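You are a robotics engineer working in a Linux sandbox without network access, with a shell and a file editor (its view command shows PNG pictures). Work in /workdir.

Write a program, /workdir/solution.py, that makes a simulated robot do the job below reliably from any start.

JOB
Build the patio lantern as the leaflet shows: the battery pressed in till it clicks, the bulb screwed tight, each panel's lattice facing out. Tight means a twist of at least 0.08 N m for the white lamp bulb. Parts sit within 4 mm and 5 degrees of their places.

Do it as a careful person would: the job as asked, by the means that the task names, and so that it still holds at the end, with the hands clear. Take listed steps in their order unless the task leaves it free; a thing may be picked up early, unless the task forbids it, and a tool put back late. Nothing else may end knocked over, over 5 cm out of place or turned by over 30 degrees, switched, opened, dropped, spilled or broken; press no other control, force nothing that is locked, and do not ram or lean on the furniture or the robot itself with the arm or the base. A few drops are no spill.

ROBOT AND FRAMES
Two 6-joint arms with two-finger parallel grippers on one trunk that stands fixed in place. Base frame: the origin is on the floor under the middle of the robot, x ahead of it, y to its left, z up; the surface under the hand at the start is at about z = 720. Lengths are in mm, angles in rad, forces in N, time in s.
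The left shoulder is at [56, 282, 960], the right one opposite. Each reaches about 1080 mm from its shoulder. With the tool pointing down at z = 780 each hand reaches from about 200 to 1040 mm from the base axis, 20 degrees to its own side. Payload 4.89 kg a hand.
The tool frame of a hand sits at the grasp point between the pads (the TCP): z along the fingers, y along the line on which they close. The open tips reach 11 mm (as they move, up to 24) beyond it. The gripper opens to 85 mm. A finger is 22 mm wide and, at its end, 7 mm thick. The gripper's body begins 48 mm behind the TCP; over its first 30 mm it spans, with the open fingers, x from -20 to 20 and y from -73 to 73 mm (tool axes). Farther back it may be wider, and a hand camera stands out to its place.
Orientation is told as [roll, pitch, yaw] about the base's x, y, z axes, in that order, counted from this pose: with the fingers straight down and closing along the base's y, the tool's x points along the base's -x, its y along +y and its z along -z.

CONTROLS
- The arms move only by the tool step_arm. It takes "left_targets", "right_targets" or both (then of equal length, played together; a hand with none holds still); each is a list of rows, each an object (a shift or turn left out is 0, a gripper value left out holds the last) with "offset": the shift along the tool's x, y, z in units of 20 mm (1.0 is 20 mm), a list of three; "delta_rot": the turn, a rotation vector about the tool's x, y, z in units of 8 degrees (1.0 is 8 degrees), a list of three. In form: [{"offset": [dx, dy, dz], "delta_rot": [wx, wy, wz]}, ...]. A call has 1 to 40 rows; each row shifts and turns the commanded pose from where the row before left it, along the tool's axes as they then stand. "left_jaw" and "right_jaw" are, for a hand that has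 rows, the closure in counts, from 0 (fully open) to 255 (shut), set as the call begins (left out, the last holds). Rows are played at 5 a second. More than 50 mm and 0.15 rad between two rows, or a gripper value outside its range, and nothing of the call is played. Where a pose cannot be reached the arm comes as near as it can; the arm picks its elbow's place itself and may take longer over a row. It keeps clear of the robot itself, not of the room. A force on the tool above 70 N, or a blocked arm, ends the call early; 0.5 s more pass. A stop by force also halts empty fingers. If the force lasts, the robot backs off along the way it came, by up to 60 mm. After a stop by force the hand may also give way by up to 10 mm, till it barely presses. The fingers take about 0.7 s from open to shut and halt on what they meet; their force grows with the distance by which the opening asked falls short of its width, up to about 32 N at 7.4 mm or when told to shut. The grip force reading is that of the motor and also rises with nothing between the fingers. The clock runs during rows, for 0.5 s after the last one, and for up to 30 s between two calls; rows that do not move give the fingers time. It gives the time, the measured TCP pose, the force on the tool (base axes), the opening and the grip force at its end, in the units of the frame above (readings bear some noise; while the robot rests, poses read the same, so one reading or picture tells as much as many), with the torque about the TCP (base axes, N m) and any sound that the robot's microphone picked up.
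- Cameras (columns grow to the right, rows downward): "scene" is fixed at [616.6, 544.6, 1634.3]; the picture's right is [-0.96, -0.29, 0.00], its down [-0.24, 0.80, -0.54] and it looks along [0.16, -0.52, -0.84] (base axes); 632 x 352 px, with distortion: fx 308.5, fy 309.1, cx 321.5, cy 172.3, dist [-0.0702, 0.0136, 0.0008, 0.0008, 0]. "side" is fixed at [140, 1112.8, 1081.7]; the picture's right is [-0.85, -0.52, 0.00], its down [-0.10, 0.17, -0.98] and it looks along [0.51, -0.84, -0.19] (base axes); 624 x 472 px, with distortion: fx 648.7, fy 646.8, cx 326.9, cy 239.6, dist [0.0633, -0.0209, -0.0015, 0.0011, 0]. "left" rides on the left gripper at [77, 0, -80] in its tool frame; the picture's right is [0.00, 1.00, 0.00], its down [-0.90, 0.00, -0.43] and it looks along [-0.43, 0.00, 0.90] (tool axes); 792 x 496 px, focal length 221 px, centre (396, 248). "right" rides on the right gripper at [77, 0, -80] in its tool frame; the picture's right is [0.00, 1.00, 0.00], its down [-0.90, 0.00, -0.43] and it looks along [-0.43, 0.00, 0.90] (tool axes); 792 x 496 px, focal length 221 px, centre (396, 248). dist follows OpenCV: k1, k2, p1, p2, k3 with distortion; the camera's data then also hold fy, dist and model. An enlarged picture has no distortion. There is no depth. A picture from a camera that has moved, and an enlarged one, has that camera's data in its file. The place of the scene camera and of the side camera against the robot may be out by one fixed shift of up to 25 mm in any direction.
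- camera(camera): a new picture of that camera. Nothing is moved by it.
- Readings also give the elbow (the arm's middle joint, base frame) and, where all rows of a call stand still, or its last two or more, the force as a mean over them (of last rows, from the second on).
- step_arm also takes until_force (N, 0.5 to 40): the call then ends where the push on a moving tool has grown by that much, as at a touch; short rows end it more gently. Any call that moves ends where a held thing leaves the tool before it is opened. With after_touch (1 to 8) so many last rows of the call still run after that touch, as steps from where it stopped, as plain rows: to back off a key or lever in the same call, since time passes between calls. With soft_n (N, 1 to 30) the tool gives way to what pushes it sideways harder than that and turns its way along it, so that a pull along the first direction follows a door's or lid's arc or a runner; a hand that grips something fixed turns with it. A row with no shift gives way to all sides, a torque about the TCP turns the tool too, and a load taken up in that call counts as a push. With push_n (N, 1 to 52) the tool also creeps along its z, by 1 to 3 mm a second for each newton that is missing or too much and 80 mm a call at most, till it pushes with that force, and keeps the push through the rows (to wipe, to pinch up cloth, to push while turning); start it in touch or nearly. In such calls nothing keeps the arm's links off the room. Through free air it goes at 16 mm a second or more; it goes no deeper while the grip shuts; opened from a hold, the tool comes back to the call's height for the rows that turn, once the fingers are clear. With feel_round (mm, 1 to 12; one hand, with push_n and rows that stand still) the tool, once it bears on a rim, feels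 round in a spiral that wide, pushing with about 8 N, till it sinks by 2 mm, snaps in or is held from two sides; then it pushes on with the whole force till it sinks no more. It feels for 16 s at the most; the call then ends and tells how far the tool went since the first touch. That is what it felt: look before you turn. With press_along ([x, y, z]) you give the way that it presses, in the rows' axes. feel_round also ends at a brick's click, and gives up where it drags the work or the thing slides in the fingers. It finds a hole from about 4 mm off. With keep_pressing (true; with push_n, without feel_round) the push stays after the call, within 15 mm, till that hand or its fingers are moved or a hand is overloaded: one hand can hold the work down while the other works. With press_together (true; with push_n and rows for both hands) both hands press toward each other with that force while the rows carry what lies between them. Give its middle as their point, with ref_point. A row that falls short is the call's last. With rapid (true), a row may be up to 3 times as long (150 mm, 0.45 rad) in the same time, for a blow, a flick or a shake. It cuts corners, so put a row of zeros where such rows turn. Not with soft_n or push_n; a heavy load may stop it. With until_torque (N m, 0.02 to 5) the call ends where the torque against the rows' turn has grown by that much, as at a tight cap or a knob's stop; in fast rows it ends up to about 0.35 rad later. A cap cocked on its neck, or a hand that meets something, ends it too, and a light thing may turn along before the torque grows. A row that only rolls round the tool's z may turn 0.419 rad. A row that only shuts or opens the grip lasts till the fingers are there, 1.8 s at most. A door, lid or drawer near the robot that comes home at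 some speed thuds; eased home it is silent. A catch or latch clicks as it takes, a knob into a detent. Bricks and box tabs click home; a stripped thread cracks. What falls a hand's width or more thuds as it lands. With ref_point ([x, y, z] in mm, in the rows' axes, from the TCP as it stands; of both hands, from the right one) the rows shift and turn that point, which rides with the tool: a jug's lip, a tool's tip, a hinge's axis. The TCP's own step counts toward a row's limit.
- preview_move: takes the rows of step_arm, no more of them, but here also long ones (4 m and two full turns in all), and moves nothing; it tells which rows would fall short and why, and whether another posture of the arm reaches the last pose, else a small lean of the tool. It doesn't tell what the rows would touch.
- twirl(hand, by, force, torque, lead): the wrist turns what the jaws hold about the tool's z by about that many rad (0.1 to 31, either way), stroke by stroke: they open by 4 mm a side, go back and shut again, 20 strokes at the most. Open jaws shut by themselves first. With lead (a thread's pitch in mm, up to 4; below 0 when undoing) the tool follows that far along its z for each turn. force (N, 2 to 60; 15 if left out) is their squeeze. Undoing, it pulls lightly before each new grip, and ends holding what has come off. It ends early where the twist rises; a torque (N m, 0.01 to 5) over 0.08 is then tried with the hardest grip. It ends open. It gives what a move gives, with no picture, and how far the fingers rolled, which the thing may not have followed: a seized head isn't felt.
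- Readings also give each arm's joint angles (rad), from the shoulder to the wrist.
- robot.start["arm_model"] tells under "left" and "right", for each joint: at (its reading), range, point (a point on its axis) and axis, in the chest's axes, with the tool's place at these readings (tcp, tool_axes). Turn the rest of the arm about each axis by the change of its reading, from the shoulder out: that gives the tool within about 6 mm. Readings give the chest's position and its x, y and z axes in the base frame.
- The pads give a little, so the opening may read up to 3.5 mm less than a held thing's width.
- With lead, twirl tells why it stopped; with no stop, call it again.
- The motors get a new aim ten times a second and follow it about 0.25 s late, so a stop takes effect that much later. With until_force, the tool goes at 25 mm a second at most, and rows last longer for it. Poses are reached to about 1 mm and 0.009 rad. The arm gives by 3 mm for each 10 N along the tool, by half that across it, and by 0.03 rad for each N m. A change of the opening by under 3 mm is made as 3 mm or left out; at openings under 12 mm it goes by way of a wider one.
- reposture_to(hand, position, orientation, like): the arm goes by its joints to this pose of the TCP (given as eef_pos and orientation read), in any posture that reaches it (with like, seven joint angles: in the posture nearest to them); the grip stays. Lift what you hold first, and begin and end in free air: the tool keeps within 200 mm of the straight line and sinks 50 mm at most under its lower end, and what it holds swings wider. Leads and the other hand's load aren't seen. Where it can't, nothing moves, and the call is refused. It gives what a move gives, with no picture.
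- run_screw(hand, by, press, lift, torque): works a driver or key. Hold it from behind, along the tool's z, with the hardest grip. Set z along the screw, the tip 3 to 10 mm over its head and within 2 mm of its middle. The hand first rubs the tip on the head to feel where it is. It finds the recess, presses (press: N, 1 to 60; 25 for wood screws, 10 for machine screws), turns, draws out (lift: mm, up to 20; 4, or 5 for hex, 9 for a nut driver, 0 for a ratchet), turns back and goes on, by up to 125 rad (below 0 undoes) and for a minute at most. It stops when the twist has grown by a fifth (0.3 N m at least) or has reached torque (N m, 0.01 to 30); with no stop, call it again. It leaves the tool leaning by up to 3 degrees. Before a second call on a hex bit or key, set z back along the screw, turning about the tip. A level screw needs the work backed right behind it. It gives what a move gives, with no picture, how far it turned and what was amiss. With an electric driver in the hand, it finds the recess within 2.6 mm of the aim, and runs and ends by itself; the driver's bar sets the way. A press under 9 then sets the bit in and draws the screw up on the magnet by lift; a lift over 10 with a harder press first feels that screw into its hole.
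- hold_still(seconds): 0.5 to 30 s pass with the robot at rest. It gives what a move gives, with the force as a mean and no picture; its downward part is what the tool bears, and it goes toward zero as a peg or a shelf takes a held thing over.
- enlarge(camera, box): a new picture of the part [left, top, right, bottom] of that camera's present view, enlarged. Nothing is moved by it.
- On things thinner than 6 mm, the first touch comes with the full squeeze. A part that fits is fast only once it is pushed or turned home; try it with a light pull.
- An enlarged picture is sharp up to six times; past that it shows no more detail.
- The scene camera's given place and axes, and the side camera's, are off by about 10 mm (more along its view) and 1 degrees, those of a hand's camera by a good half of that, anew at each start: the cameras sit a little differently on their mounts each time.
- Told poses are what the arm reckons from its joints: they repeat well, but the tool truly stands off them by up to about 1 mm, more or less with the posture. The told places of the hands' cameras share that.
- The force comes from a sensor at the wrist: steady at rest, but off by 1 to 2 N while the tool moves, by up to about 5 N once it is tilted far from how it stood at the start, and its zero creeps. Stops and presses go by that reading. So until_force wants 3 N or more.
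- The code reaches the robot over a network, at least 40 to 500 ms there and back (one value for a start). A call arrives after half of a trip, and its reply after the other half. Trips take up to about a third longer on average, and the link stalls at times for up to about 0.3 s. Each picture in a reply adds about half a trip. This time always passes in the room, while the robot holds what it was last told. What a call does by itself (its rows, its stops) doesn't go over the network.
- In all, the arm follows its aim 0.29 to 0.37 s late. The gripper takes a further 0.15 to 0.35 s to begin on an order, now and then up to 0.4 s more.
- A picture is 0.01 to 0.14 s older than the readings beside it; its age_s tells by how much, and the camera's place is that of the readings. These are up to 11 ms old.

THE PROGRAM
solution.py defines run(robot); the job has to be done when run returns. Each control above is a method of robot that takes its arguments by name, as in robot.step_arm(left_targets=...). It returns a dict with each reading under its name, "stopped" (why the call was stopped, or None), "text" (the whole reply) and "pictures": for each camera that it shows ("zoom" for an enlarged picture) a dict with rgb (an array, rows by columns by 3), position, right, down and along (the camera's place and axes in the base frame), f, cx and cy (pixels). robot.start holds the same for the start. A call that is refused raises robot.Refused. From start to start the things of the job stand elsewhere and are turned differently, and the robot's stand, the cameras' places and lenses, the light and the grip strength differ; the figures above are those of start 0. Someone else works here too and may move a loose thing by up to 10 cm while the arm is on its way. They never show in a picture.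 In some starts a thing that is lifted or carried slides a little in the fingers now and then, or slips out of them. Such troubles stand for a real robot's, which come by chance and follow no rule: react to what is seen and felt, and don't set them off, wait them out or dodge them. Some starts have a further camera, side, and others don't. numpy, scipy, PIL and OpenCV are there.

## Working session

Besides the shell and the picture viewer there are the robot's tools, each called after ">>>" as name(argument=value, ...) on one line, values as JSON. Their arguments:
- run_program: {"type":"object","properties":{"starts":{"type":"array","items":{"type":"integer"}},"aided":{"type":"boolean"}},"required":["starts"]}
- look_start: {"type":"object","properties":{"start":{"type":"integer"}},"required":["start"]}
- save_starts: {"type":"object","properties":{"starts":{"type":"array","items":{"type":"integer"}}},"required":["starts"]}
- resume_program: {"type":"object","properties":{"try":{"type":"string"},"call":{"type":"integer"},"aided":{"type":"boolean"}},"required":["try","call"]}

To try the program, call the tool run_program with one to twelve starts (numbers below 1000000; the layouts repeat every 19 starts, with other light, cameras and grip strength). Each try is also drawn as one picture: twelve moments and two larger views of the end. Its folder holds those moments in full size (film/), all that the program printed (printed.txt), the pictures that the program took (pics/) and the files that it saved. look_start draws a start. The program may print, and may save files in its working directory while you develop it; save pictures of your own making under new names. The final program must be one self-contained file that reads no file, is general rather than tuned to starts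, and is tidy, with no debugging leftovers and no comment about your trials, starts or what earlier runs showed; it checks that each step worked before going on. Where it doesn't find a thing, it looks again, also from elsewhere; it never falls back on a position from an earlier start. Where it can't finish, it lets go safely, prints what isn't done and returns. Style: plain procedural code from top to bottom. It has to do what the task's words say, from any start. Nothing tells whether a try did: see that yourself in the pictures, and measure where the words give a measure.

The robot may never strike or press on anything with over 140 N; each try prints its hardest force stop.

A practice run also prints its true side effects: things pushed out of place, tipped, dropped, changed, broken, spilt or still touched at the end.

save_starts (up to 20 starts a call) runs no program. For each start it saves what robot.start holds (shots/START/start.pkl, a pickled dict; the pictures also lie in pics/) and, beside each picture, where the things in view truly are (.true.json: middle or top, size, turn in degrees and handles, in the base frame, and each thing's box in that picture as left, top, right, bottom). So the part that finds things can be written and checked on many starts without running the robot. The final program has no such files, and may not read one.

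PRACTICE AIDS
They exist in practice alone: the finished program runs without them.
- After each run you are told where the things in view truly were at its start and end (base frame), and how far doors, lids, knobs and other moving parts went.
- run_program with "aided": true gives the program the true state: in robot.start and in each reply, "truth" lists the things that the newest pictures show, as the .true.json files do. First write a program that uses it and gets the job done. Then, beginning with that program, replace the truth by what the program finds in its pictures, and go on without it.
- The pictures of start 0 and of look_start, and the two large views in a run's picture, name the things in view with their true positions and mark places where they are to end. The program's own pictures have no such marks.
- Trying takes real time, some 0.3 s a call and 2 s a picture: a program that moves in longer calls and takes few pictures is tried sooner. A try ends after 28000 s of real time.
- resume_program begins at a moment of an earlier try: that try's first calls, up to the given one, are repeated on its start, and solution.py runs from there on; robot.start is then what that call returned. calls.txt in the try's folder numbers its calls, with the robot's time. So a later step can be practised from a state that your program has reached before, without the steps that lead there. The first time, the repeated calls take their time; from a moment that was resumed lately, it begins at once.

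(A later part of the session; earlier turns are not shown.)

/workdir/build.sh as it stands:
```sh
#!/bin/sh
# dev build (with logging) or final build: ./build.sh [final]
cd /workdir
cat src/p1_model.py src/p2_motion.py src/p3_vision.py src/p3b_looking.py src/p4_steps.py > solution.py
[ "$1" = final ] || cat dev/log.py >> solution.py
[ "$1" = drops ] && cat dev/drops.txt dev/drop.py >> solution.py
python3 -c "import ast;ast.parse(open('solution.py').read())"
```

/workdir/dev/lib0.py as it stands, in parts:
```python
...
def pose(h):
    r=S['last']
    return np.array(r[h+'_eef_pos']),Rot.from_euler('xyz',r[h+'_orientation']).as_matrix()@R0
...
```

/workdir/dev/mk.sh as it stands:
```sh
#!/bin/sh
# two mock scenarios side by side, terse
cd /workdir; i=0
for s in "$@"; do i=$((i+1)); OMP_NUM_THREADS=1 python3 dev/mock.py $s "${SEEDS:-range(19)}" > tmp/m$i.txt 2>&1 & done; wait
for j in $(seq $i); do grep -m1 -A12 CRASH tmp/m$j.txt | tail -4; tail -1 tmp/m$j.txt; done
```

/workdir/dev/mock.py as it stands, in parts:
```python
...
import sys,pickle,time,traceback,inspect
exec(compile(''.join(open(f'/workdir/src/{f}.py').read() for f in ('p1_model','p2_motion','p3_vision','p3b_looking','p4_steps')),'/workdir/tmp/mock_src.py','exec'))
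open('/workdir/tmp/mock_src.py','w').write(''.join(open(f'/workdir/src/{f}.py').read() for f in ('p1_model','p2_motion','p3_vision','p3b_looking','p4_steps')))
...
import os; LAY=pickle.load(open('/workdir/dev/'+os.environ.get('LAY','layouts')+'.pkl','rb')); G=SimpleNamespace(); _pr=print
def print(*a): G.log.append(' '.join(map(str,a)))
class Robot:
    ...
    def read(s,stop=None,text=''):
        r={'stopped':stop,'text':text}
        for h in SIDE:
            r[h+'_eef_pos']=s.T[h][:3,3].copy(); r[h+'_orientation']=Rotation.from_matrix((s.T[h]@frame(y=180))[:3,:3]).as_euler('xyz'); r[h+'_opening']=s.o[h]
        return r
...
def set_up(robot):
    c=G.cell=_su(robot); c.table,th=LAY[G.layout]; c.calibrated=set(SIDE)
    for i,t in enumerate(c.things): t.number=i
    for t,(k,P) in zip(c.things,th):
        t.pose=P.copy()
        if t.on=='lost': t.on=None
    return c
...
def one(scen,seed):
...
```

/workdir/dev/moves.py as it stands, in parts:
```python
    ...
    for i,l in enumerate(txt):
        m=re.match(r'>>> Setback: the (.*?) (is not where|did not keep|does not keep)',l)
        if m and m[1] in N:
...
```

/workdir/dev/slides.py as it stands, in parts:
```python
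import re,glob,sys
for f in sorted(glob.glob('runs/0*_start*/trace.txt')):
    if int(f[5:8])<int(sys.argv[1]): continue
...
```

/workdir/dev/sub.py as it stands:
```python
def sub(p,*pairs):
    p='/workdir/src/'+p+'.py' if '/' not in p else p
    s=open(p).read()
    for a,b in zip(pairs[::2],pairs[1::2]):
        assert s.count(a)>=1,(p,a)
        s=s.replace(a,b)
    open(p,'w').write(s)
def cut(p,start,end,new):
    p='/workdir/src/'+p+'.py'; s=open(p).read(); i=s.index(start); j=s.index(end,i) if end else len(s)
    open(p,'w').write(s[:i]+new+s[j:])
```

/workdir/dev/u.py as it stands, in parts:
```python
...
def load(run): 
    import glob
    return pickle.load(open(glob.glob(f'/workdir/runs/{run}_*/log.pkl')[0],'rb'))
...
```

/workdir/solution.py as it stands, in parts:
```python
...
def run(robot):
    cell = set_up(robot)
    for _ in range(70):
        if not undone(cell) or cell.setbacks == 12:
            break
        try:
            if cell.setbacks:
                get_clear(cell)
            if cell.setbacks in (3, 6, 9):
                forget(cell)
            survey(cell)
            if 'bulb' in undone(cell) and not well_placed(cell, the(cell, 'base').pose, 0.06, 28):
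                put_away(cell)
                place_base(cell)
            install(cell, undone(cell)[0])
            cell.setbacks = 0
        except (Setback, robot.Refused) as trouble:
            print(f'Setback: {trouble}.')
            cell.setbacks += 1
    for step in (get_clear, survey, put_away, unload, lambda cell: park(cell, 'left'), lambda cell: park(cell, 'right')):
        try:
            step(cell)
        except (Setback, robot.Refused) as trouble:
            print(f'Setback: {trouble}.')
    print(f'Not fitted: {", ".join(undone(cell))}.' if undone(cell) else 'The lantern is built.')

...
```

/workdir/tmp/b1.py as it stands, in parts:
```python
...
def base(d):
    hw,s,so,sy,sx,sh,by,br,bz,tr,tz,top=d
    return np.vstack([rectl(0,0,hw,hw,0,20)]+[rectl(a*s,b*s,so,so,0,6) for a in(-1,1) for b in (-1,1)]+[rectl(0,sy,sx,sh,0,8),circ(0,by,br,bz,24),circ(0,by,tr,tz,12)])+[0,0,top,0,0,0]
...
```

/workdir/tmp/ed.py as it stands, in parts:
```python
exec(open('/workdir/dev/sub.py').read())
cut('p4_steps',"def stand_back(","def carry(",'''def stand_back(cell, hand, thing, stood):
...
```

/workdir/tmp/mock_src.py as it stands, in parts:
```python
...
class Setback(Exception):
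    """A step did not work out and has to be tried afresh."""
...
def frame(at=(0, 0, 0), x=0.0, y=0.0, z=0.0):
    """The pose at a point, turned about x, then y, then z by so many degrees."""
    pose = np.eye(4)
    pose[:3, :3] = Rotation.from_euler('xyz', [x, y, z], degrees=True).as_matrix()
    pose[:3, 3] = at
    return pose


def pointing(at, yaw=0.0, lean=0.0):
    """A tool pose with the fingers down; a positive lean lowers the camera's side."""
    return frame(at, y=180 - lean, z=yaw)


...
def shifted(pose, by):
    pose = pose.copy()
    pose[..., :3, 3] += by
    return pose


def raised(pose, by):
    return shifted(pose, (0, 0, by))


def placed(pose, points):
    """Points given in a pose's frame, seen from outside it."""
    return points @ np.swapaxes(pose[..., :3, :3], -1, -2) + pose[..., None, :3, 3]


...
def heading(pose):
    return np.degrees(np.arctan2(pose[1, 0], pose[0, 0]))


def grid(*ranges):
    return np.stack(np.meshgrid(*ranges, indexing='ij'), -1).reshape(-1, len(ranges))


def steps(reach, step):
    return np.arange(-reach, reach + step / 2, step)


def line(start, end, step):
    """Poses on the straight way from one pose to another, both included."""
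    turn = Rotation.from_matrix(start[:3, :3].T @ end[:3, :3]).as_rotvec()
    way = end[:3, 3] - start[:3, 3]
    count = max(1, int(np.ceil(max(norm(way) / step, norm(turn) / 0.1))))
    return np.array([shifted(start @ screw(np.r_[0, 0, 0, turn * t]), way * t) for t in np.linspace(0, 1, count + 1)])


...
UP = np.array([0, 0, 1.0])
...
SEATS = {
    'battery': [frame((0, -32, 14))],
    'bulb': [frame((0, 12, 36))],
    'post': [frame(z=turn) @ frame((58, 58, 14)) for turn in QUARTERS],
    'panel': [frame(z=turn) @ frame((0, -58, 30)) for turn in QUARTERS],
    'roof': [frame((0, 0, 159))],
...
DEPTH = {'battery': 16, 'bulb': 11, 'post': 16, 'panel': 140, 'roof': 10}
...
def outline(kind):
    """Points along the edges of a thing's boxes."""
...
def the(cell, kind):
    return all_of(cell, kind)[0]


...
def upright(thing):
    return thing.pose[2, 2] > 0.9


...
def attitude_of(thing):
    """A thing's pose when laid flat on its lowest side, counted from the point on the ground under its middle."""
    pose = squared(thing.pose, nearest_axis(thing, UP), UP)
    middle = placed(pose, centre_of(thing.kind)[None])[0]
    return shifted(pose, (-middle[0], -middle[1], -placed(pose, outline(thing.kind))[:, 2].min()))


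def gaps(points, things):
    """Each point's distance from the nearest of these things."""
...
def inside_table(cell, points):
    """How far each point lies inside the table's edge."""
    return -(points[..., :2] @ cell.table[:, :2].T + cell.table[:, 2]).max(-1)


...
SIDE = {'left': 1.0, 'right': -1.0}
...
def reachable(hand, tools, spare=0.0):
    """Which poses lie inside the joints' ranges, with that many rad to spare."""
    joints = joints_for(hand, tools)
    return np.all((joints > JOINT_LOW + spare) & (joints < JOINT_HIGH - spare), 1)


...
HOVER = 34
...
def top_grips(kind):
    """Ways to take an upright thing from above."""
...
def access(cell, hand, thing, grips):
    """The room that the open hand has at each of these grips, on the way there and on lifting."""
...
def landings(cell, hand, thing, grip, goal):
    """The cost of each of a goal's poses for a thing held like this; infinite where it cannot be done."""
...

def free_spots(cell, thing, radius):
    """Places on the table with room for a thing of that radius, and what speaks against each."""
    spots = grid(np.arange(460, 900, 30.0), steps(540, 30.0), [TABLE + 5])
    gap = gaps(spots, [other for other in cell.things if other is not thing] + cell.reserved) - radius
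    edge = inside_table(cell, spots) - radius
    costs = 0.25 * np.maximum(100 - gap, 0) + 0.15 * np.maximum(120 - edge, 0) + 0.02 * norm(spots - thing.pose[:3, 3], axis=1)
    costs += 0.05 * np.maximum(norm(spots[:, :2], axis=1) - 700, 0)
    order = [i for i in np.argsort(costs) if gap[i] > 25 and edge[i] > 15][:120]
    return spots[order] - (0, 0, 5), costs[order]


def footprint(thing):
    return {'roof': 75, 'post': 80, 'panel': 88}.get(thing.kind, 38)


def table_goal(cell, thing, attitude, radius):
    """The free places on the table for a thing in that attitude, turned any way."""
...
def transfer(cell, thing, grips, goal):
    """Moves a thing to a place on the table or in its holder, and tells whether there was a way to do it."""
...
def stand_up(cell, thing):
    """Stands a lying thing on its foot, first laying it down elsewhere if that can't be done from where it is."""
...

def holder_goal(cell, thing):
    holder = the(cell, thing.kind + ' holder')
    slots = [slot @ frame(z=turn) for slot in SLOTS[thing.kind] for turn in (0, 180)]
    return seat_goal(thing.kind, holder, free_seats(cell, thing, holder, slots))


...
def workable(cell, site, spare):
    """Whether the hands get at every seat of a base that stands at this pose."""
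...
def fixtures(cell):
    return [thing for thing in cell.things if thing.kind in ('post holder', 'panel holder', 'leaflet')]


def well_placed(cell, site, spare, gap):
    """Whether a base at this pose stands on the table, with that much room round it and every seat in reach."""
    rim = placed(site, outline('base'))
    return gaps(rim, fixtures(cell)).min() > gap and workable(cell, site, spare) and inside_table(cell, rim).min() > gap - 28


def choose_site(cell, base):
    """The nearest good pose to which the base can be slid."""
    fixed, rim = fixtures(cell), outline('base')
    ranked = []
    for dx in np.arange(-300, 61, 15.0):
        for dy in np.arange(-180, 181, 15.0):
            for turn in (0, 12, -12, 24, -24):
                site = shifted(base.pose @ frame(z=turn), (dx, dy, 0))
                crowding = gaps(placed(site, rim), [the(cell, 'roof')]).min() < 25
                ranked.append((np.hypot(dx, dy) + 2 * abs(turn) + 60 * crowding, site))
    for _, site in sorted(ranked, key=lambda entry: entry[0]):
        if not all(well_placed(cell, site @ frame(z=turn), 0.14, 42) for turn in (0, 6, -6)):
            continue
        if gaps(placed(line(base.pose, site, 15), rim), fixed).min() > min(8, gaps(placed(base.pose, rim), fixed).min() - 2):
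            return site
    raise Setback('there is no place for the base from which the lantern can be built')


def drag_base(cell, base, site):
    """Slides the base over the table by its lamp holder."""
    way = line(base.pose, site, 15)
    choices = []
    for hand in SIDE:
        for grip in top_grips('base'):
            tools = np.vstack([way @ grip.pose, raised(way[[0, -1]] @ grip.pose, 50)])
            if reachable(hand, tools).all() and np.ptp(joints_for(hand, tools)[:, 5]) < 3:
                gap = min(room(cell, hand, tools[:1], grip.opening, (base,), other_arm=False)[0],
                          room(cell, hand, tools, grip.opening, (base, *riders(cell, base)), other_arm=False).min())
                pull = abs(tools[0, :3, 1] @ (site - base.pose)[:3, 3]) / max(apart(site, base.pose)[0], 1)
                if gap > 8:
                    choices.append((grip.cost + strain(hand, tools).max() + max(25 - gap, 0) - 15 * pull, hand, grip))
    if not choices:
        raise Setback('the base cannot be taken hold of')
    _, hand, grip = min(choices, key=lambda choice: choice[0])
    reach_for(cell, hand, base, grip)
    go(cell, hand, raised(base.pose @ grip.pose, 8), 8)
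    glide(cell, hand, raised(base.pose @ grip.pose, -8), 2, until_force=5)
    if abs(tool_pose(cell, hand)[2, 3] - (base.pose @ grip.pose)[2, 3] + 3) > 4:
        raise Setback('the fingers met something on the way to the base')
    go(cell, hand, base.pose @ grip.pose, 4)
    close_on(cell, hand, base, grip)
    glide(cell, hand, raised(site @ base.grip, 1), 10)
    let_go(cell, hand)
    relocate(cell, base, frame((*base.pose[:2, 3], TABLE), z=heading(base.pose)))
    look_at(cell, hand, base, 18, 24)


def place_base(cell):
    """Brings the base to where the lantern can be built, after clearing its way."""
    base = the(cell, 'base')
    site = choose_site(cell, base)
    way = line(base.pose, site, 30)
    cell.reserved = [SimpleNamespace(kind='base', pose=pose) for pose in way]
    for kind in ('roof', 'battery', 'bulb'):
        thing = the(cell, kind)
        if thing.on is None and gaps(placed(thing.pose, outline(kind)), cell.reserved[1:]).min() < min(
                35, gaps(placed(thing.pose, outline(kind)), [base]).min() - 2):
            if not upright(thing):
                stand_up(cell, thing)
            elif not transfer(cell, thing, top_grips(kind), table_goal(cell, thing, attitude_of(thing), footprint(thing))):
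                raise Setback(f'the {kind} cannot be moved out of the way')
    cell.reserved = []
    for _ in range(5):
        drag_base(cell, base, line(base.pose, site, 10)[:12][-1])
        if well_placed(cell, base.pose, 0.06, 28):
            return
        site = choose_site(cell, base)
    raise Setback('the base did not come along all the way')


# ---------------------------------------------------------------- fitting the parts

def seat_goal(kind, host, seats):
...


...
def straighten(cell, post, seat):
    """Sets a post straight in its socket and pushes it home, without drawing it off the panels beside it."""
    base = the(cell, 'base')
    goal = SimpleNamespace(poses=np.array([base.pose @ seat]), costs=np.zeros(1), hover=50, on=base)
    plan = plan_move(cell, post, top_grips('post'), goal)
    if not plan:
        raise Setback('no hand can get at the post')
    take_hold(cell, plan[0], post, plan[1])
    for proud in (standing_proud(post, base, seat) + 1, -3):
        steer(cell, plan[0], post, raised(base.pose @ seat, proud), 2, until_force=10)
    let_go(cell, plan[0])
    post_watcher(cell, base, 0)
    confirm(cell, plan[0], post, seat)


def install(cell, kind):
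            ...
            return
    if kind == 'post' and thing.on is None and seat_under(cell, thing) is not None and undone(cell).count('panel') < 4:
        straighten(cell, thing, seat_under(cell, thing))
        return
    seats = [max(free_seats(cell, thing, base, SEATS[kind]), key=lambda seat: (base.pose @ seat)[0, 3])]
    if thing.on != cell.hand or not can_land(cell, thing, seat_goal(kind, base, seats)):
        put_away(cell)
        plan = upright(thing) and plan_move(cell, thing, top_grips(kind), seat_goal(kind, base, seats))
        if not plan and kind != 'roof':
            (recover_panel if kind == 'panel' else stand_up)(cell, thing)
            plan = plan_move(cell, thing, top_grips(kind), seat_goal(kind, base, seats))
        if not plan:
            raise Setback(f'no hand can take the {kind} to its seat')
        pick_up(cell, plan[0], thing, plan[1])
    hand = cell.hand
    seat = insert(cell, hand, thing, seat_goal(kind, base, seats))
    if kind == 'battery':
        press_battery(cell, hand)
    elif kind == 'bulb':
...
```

View /workdir/tmp/m.png

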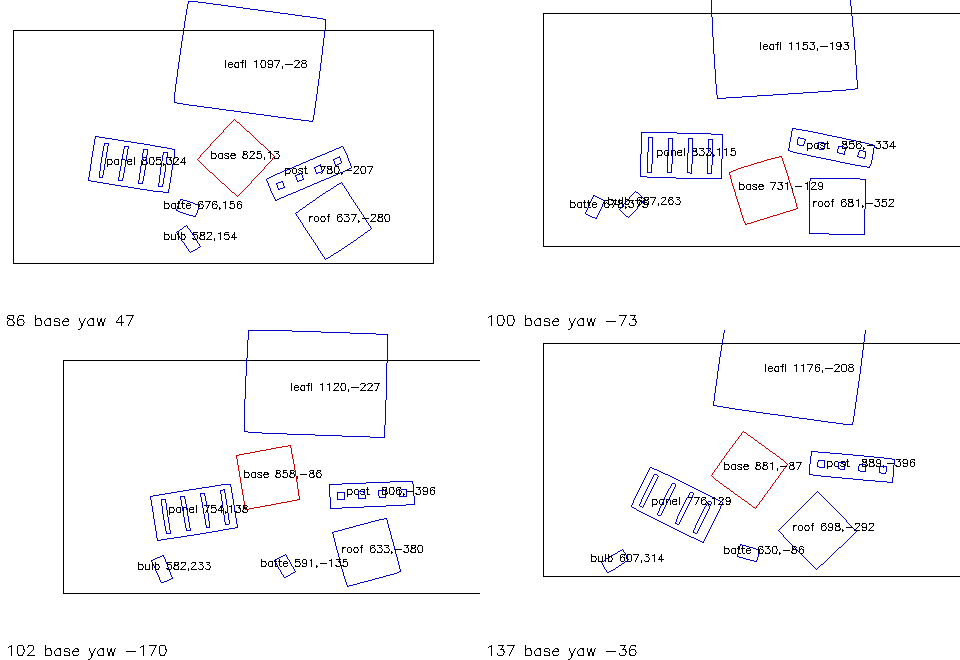

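```bash
cd /workdir && cat > tmp/d.py <<'E'
import sys,os
os.environ['LAY']='random'; sys.argv=['x']
exec(open('/workdir/dev/mock.py').read().split("if __name__")[0])
for k in (86,100,137,102):
    G.layout=k; c=set_up(Robot()); base=the(c,'base'); rim=outline('base'); fixed=fixtures(c)
    _pr('layout',k,base.pose[:2,3],heading(base.pose))
    for dx in np.arange(0,-301,-30.):
        row=''
        for turn in (0,24,-24,45):
            for dy in np.arange(150,-151,-30.):
                site=shifted(base.pose@frame(z=turn),(dx,dy,0)); p=placed(site,rim); g=gaps(p,fixed).min()
                way=gaps(placed(line(base.pose,site,15),rim),fixed).min()>8
                if inside_table(c,p).min()<0: ch=' '
                elif g<28: ch='#'
                elif not workable(c,site,.06): ch='.'
                else: ch='S' if g>42 and workable(c,site,.14) else 'R'
                row+=ch if way else ch.lower()
            row+=' | '
        _pr(f'{base.pose[0,3]+dx:.0f}',row)
E
OMP_NUM_THREADS=1 python3 tmp/d.py; LAY=random python3 dev/mock.py none '[102]' -v | cut -c1-300
```

```text
layout 86 [826.  12.] 47.264099046348456
826 ####.###### | ###..###### | ########### | ###..###### | 
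796 ####.###### | ###..###### | ########### | ###..###### | 
766 ########### | ###..###### | ########### | ###RR###### | 
736 ########### | ###.####### | ####r###### | ###RR###### | 
706 ###r####### | ##..####### | ###rs###### | ###RR###### | 
676 ##Rsr###### | ##...###### | ###rsr##### | ###SR###### | 
646 #Rsssr##### | ##...###### | ##rsss##### | ###Ss###### | 
616             | #.....##### |             | ##RSsr##### | 
586             |             |             |             | 
556             |             |             |             | 
526             |             |             |             | 
layout 100 [ 729. -130.] -72.8107240625164
729 ########### | #####..#### | #####...### | #####...### | 
699 ######...## | ####....### | #####...... | ####....... | 
669 ###rRS..... |             | #####S..... |             | 
639             |             |             |             | 
609             |             |             |             | 
579             |             |             |             | 
549             |             |             |             | 
519             |             |             |             | 
489             |             |             |             | 
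459             |             |             |             | 
429             |             |             |             | 
layout 137 [880. -88.] -36.285150925991324
880 #####..#### | ######..### | #####..#### | ######..### | 
850 ######.#### | ########### | ######..### | ######..### | 
820 ########### | ########### | ######..### | ######..### | 
790 ########.## | ########### | #######..## | ######..### | 
760 #######...# | ######..... | #######..## | #######.### | 
730 #######.... | ######..... | #######...# | #######.... | 
700 ######..... | ######..... | #######.... | #######.... | 
670             | ######s.... |             | ######rs... | 
640             |             |             |             | 
610             |             |             |             | 
580             |             |             |             | 
layout 102 [858. -85.] -170.04692165386507
858 #####...### | ########### | ######..### | ########### | 
828 #####...### | ######.#### | ######..### | ########### | 
798 ######RR### | ########### | ######RR### | ########### | 
768 ######SS### | ########### | ########### | ########### | 
738 ######SS### | #######R### | ######R#### | ########### | 
708 ######RS### | #######SR## | ######RR### | #######R### | 
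678 ######RSR## | #######RS## | ######SRR## | ######rSSR# | 
648 ######RSR## | ######rSSR# | ######SSSss | #####rsSSSR | 
618 ######RSSSs |             | #####RSSSSs |             | 
588             |             |             |             | 
558             |             |             |             | 
none 102 L 102 648s cpu 6 picks 15 no hand can take the bulb to its seat. x12 Not fitted: bulb, post, post, post, post, panel, panel, panel, panel, roof.
none 0 of 1
```

```bash
cd /workdir && cat > tmp/d.py <<'E'
import sys,os
os.environ['LAY']='random'; sys.argv=['x']
exec(open('/workdir/dev/mock.py').read().split("if __name__")[0])
VERB=False
_sd=set_down
def set_down(cell,hand,thing,goal):
    p=thing.pose[:3,3].copy(); _sd(cell,hand,thing,goal); _pr(hand,thing.kind,p,'->',thing.pose[:3,3],upright(thing))
one('none',102); c=G.cell; base=the(c,'base'); b=the(c,'bulb'); _pr(base.pose[:3,3],heading(base.pose))
goal=seat_goal('bulb',base,SEATS['bulb'])
for h in SIDE:
    g=top_grips('bulb'); _pr(h,access(c,h,b,g)); _pr(landings(c,h,b,g[0],goal))
E
OMP_NUM_THREADS=1 python3 tmp/d.py | cut -c1-200 | head -30
```

```text
right battery [ 600. -151.  781.] -> [ 580. -180.  720.] True
left bulb [548. 219. 788.] -> [610. 390. 720.] True
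left bulb [610. 390. 770.] -> [640. 390. 720.] True
left bulb [640. 390. 770.] -> [640. 390. 720.] True
left bulb [640. 390. 770.] -> [640. 390. 720.] True
left bulb [640. 390. 770.] -> [640. 390. 720.] True
left bulb [640. 390. 770.] -> [640. 390. 720.] True
left bulb [640. 390. 770.] -> [640. 390. 720.] True
left bulb [640. 390. 770.] -> [640. 390. 720.] True
left bulb [640. 390. 770.] -> [640. 390. 720.] True
left bulb [640. 390. 770.] -> [640. 390. 720.] True
left bulb [640. 390. 770.] -> [640. 390. 720.] True
left bulb [640. 390. 770.] -> [640. 390. 720.] True
none 102 L 102 648s cpu 6 picks 15 no hand can take the bulb to its seat. x12 Not fitted: bulb, post, post, post, post, panel, panel, panel, panel, roof.
[ 783. -130.  720.] -170.04692165386504
left [86. 86. 86. 86. 86. 86. 86. 86. 86. 72. 71. 86.]
[inf inf inf inf inf inf inf inf inf inf inf inf]
right [-100. -100. -100. -100. -100. -100. -100. -100. -100. -100. -100. -100.]
[inf 10.  7.  4.  2.  0.  0.  0.  2.  4.  6. 10.]
```

```bash
cd /workdir && for f in runs/0{1,2}*_start*/trace.txt; do awk -v f=$f '/close_on\/set_jaws/{n++} />>> Setback: the (base|roof|bulb|battery|post holder|panel holder) (is not where|does not keep)|fingers missed the base/{if(!d++) print f, "grips before:", n+0, $0}' $f; done | sed 's/runs\///;s/\/trace.txt//;s/>>> Setback://' | cut -c1-100 | head -70
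```

```text
017_start0 grips before: 14  the base is not where it was.
017_start8 grips before: 5  the post holder is not where it was.
017_start9 grips before: 2  the base is not where it was.
018_start0 grips before: 3  the battery is not where it was.
018_start15 grips before: 15  the panel holder is not where it was.
018_start18 grips before: 15  the roof is not where it was.
018_start21 grips before: 3  the battery is not where it was.
019_start7 grips before: 0  the base is not where it was.
020_start0 grips before: 1  the base is not where it was.
021_start26 grips before: 2  the fingers missed the base.
021_start28 grips before: 0  the roof is not where it was.
021_start31 grips before: 2  the bulb is not where it was.
021_start34 grips before: 0  the bulb is not where it was.
022_start36 grips before: 1  the base is not where it was.
023_start46 grips before: 1  the battery is not where it was.
023_start51 grips before: 0  the bulb is not where it was.
023_start53 grips before: 3  the battery is not where it was.
023_start54 grips before: 0  the bulb is not where it was.
024_start58 grips before: 1  the battery is not where it was.
024_start61 grips before: 1  the base is not where it was.
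025_start65 grips before: 2  the battery does not keep still.
025_start67 grips before: 5  the fingers missed the base.
025_start69 grips before: 2  the bulb is not where it was.
025_start70 grips before: 5  the battery is not where it was.
025_start73 grips before: 0  the bulb is not where it was.
026_start70 grips before: 4  the battery is not where it was.
027_start81 grips before: 14  the roof is not where it was.
```

```bash
cd /workdir && cat > tmp/e.py <<'E'
exec(open('/workdir/dev/sub.py').read())
cut('p4_steps','def choose_site(cell, base):','def drag_base(cell, base, site):','''def can_slide(cell, start, end, clearance):
    """Whether a base can be slid straight from one pose to another past the holders and the leaflet."""
    gap = gaps(placed(line(start, end, 15), outline('base')), fixtures(cell)).min(1)
    return gap.min() > min(clearance, gap[0] - 2)


def choose_site(cell, base):
    """The nearest good pose to which the base can be slid, or a corner on the way to one."""
    ranked = []
    for dx, dy, turn in grid(np.arange(-300, 61, 15.0), steps(180, 15), steps(45, 11.25)):
        site = shifted(base.pose @ frame(z=turn), (dx, dy, 0))
        rim = placed(site, outline('base'))
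        if inside_table(cell, rim).min() > 0 and gaps(rim, fixtures(cell)).min() > 12:
            ranked.append((np.hypot(dx, dy) + 2 * abs(turn) + 60 * (gaps(rim, [the(cell, 'roof')]).min() < 25), site))
    sites = [site for _, site in sorted(ranked, key=lambda entry: entry[0])]
    for spare, gap, slack in ((0.14, 42, 6), (0.09, 33, 3)):
        cut_off = []
        for site in sites:
            if all(well_placed(cell, site @ frame(z=turn), spare, gap) for turn in (0, slack, -slack)):
                if can_slide(cell, base.pose, site, 8):
                    return site
                cut_off.append(site)
        for corner in sites if cut_off else ():
            if can_slide(cell, base.pose, corner, 8) and any(can_slide(cell, corner, site, 12) for site in cut_off[:5]):
                return corner
    raise Setback('there is no place for the base from which the lantern can be built')


''')
cut('p4_steps','def place_base(cell):','# ---------------------------------------------------------------- fitting the parts','''def place_base(cell):
    """Slides the base, a stretch at a time, to where the lantern can be built, and clears its way first."""
    base = the(cell, 'base')
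    for _ in range(6):
        site = choose_site(cell, base)
        cell.reserved = [SimpleNamespace(kind='base', pose=pose) for pose in line(base.pose, site, 30)]
        for thing in [the(cell, kind) for kind in ('roof', 'battery', 'bulb') if the(cell, kind).on is None]:
            rim = placed(thing.pose, outline(thing.kind))
            if gaps(rim, cell.reserved[1:]).min() < min(35, gaps(rim, [base]).min() - 2):
                set_out(cell, thing)
        cell.reserved = []
        drag_base(cell, base, line(base.pose, site, 10)[:12][-1])
        if well_placed(cell, base.pose, 0.06, 28):
            return
    raise Setback('the base did not come along all the way')


''')
sub('p4_steps','''def free_spots(cell, thing, radius):''','''def served(cell, thing, spots):
    """Which places lie in reach of a hand that could take a standing part on from there to its seat."""
    grips, base = np.array([grip.pose for grip in top_grips(thing.kind)]), [the(cell, 'base'), *cell.reserved][-1]
    ends = raised(base.pose @ SEATS[thing.kind][0] @ grips, DEPTH[thing.kind] + HOVER + 5)
    starts = shifted(np.tile(pointing(grips[0, :3, 3] + 50 * UP), (len(spots), 1, 1)), spots)
    return np.any([reachable(hand, starts, 0.05) & reachable(hand, ends).any() for hand in SIDE], 0)


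def free_spots(cell, thing, radius):''',
'''    costs += 0.05 * np.maximum(norm(spots[:, :2], axis=1) - 700, 0)
''','''    costs += 0.05 * np.maximum(norm(spots[:, :2], axis=1) - 700, 0) + 60 * ~served(cell, thing, spots)
''',
'''def holder_goal(cell, thing):''','''def set_out(cell, thing):
    """Stands a loose part on a free place from which it can be taken on to its seat."""
    if upright(thing) and transfer(
            cell, thing, top_grips(thing.kind), table_goal(cell, thing, attitude_of(thing), footprint(thing))):
        return
    if thing.kind == 'roof':
        raise Setback('the roof cannot be got hold of')
    stand_up(cell, thing)


def holder_goal(cell, thing):''',
'''        if not plan and kind != 'roof':
            (recover_panel if kind == 'panel' else stand_up)(cell, thing)
''','''        if not plan:
            (recover_panel if kind == 'panel' else set_out)(cell, thing)
''')
E
python3 tmp/e.py; cat dev/sub.py; export LAY=random; SEEDS='[86,100,102,137]' dev/mk.sh none; cut -c1-300 tmp/m1.txt | head
```

```text
def sub(p,*pairs):
    p='/workdir/src/'+p+'.py' if '/' not in p else p
    s=open(p).read()
    for a,b in zip(pairs[::2],pairs[1::2]):
        assert s.count(a)>=1,(p,a)
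        s=s.replace(a,b)
    open(p,'w').write(s)
def cut(p,start,end,new):
    p='/workdir/src/'+p+'.py'; s=open(p).read(); i=s.index(start); j=s.index(end,i) if end else len(s)
    open(p,'w').write(s[:i]+new+s[j:])
none 4 of 4
none 4 of 4
```

```bash
cd /workdir && export OMP_NUM_THREADS=1; (LAY=random timeout 1500 python3 dev/mock.py none 'range(140,400)' > tmp/m1.txt 2>&1 & (LAY=layouts python3 dev/mock.py none 'range(19)'; LAY=layouts timeout 1400 python3 dev/mock.py move:base 'range(95)'; LAY=random timeout 600 python3 dev/mock.py move:base 'range(60)') > tmp/m2.txt 2>&1; wait); cut -c1-250 tmp/m1.txt | head -20; cut -c1-250 tmp/m2.txt | head -20
```

```text
Still running in the background as job /tmp/bash_jobs.1000/157abb3bd9f3 (pid 12800).
```

```bash
cd /workdir && cat /tmp/bash_jobs.1000/157abb3bd9f3/stdout
```

```text
none 260 of 260
none 19 of 19
move:base 95 of 95
move:base 60 of 60
```

```bash
cd /workdir && export OMP_NUM_THREADS=1 LAY=random; (timeout 1100 python3 dev/mock.py drop:panel 'range(80)' > tmp/m1.txt 2>&1 & (timeout 500 python3 dev/mock.py drop:post,roof 'range(60)'; timeout 500 python3 dev/mock.py drop:bulb,battery 'range(60,110)';  timeout 200 python3 dev/mock.py move:roof 'range(20)') > tmp/m2.txt 2>&1; wait); cut -c1-280 tmp/m1.txt | head -14; cut -c1-280 tmp/m2.txt | head -14
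```

```text
Still running in the background as job /tmp/bash_jobs.1000/b2da484aeb97 (pid 13194).
```

```bash
cat /tmp/bash_jobs.1000/b2da484aeb97/stdout
```

```text
drop:panel 80 of 80
drop:post,roof 60 of 60
drop:bulb,battery 50 of 50
move:roof 20 of 20
```

```bash
cd /workdir && python3 - <<'E'
import glob,pickle,collections,numpy as np
exec(open('/workdir/src/p1_model.py').read())
C=collections.Counter(); M=[]
for f in glob.glob('shots/*/start.pkl'):
    s=pickle.load(open(f,'rb'))
    for h in ('left','right'):
        p=s['pictures'][h]; C[(np.shape(p['rgb']),round(p['f'],1),p['cx'],p['cy'],'dist' in p)]+=1
        T=frame(s[h+'_eef_pos'],*np.degrees(s[h+'_orientation']))@frame(y=180); M.append((inv(T)@np.r_[p['position'],1])[:3])
print(C,np.min(M,0).round(1),np.max(M,0).round(1))
C=collections.Counter()
for d in glob.glob('runs/02[357]_start*'):
    f=sorted(glob.glob(d+'/v*.pkl'))[0]
    import types,__main__
    c,h,p,T=pickle.load(open(f,'rb')); C[(np.shape(p['rgb']),round(p['f'],1),p['cx'],p['cy'],'dist' in p)]+=1
print(C)
E
```

```text
Counter({((496, 792, 3), 221.1, 396.0, 248.0, False): 38}) [ 76.2  -0.7 -81.8] [ 77.8   0.7 -80. ]
Counter({((496, 792, 3), 221.1, 396.0, 248.0, False): 36})
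```

```bash
cd /workdir && cat > tmp/e.py <<'E'
exec(open('/workdir/dev/sub.py').read())
sub('p4_steps','''    cell = set_up(robot)
    for _ in range(70):''','''    cell, troubles = set_up(robot), (Setback, robot.Refused, ValueError)
    for _ in range(70):''','except (Setback, robot.Refused) as trouble:','except troubles as trouble:')
E
python3 tmp/e.py; sed -i 's/^def print(\*a): G.log/def print(*a): G.log/' dev/mock.py; unset LAY; dev/mk.sh none; ./build.sh final; awk 'length>128' solution.py | wc -l; wc -l solution.py; grep -n 'truth\|pickle\|open(' solution.py
cat > dev/chk.py <<'E'
# checks a pasted "truly, at the end" line or all end pictures' data of a run:  chk.py < text
import re,sys,numpy as np
for l in sys.stdin:
    it=[(n.strip(),np.array([float(x),float(y),float(z)]),float(t)) for n,x,y,z,t in re.findall(r'([a-z ]+) middle \[([-\d.]+), ([-\d.]+), ([-\d.]+)\], turned ([-\d.]+)',l)]
    if not it: continue
    _,b,by=next(i for i in it if i[0]=='lantern base'); c,s=np.cos(np.radians(by)),np.sin(np.radians(by)); R=np.array([[c,s,0],[-s,c,0],[0,0,1]])
    wd=wa=0; n=0
    for name,p,t in it:
        q=R@(p-b*[1,1,0]); a=t-by
        if name=='grooved post': e=q-[58*np.sign(q[0]),58*np.sign(q[1]),812]; da=(a+45)%90-45
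        elif name=='lattice panel':
            k=round(np.degrees(np.arctan2(q[1],q[0]))/90)*90; e=q-[58*np.cos(np.radians(k)),58*np.sin(np.radians(k)),819.5]; da=(a-90-k+180)%360-180
        elif name=='lantern roof': e=q-[0,0,907]; da=(a+45)%90-45
        elif 'battery' in name: e=q-[0,-32,752]; da=(a+90)%180-90
        elif 'bulb' in name: e=q-[0,12,793]; da=0
        else: continue
        n+=1; wd=max(wd,np.linalg.norm(e)); wa=max(wa,abs(da))
    print(n,'parts, worst',round(wd,1),'mm',round(wa),'deg')
E
cat runs/027_start85/printed.txt; head -3 runs/027_start85/calls.txt; ls runs/027_start85/pics | tail -4
```

```text
none 19 of 19
0
2199 solution.py
1715:def slides_into_open(cell, panel):
1779:    brinks, (free, hemmed_in) = slides_to_edge(cell, panel), slides_into_open(cell, panel)
The lantern is built.
1 1.7 s step_arm
2 4.1 s step_arm
3 5.1 s step_arm
547_zoom.json
547_zoom.png
548_zoom.json
548_zoom.png
```

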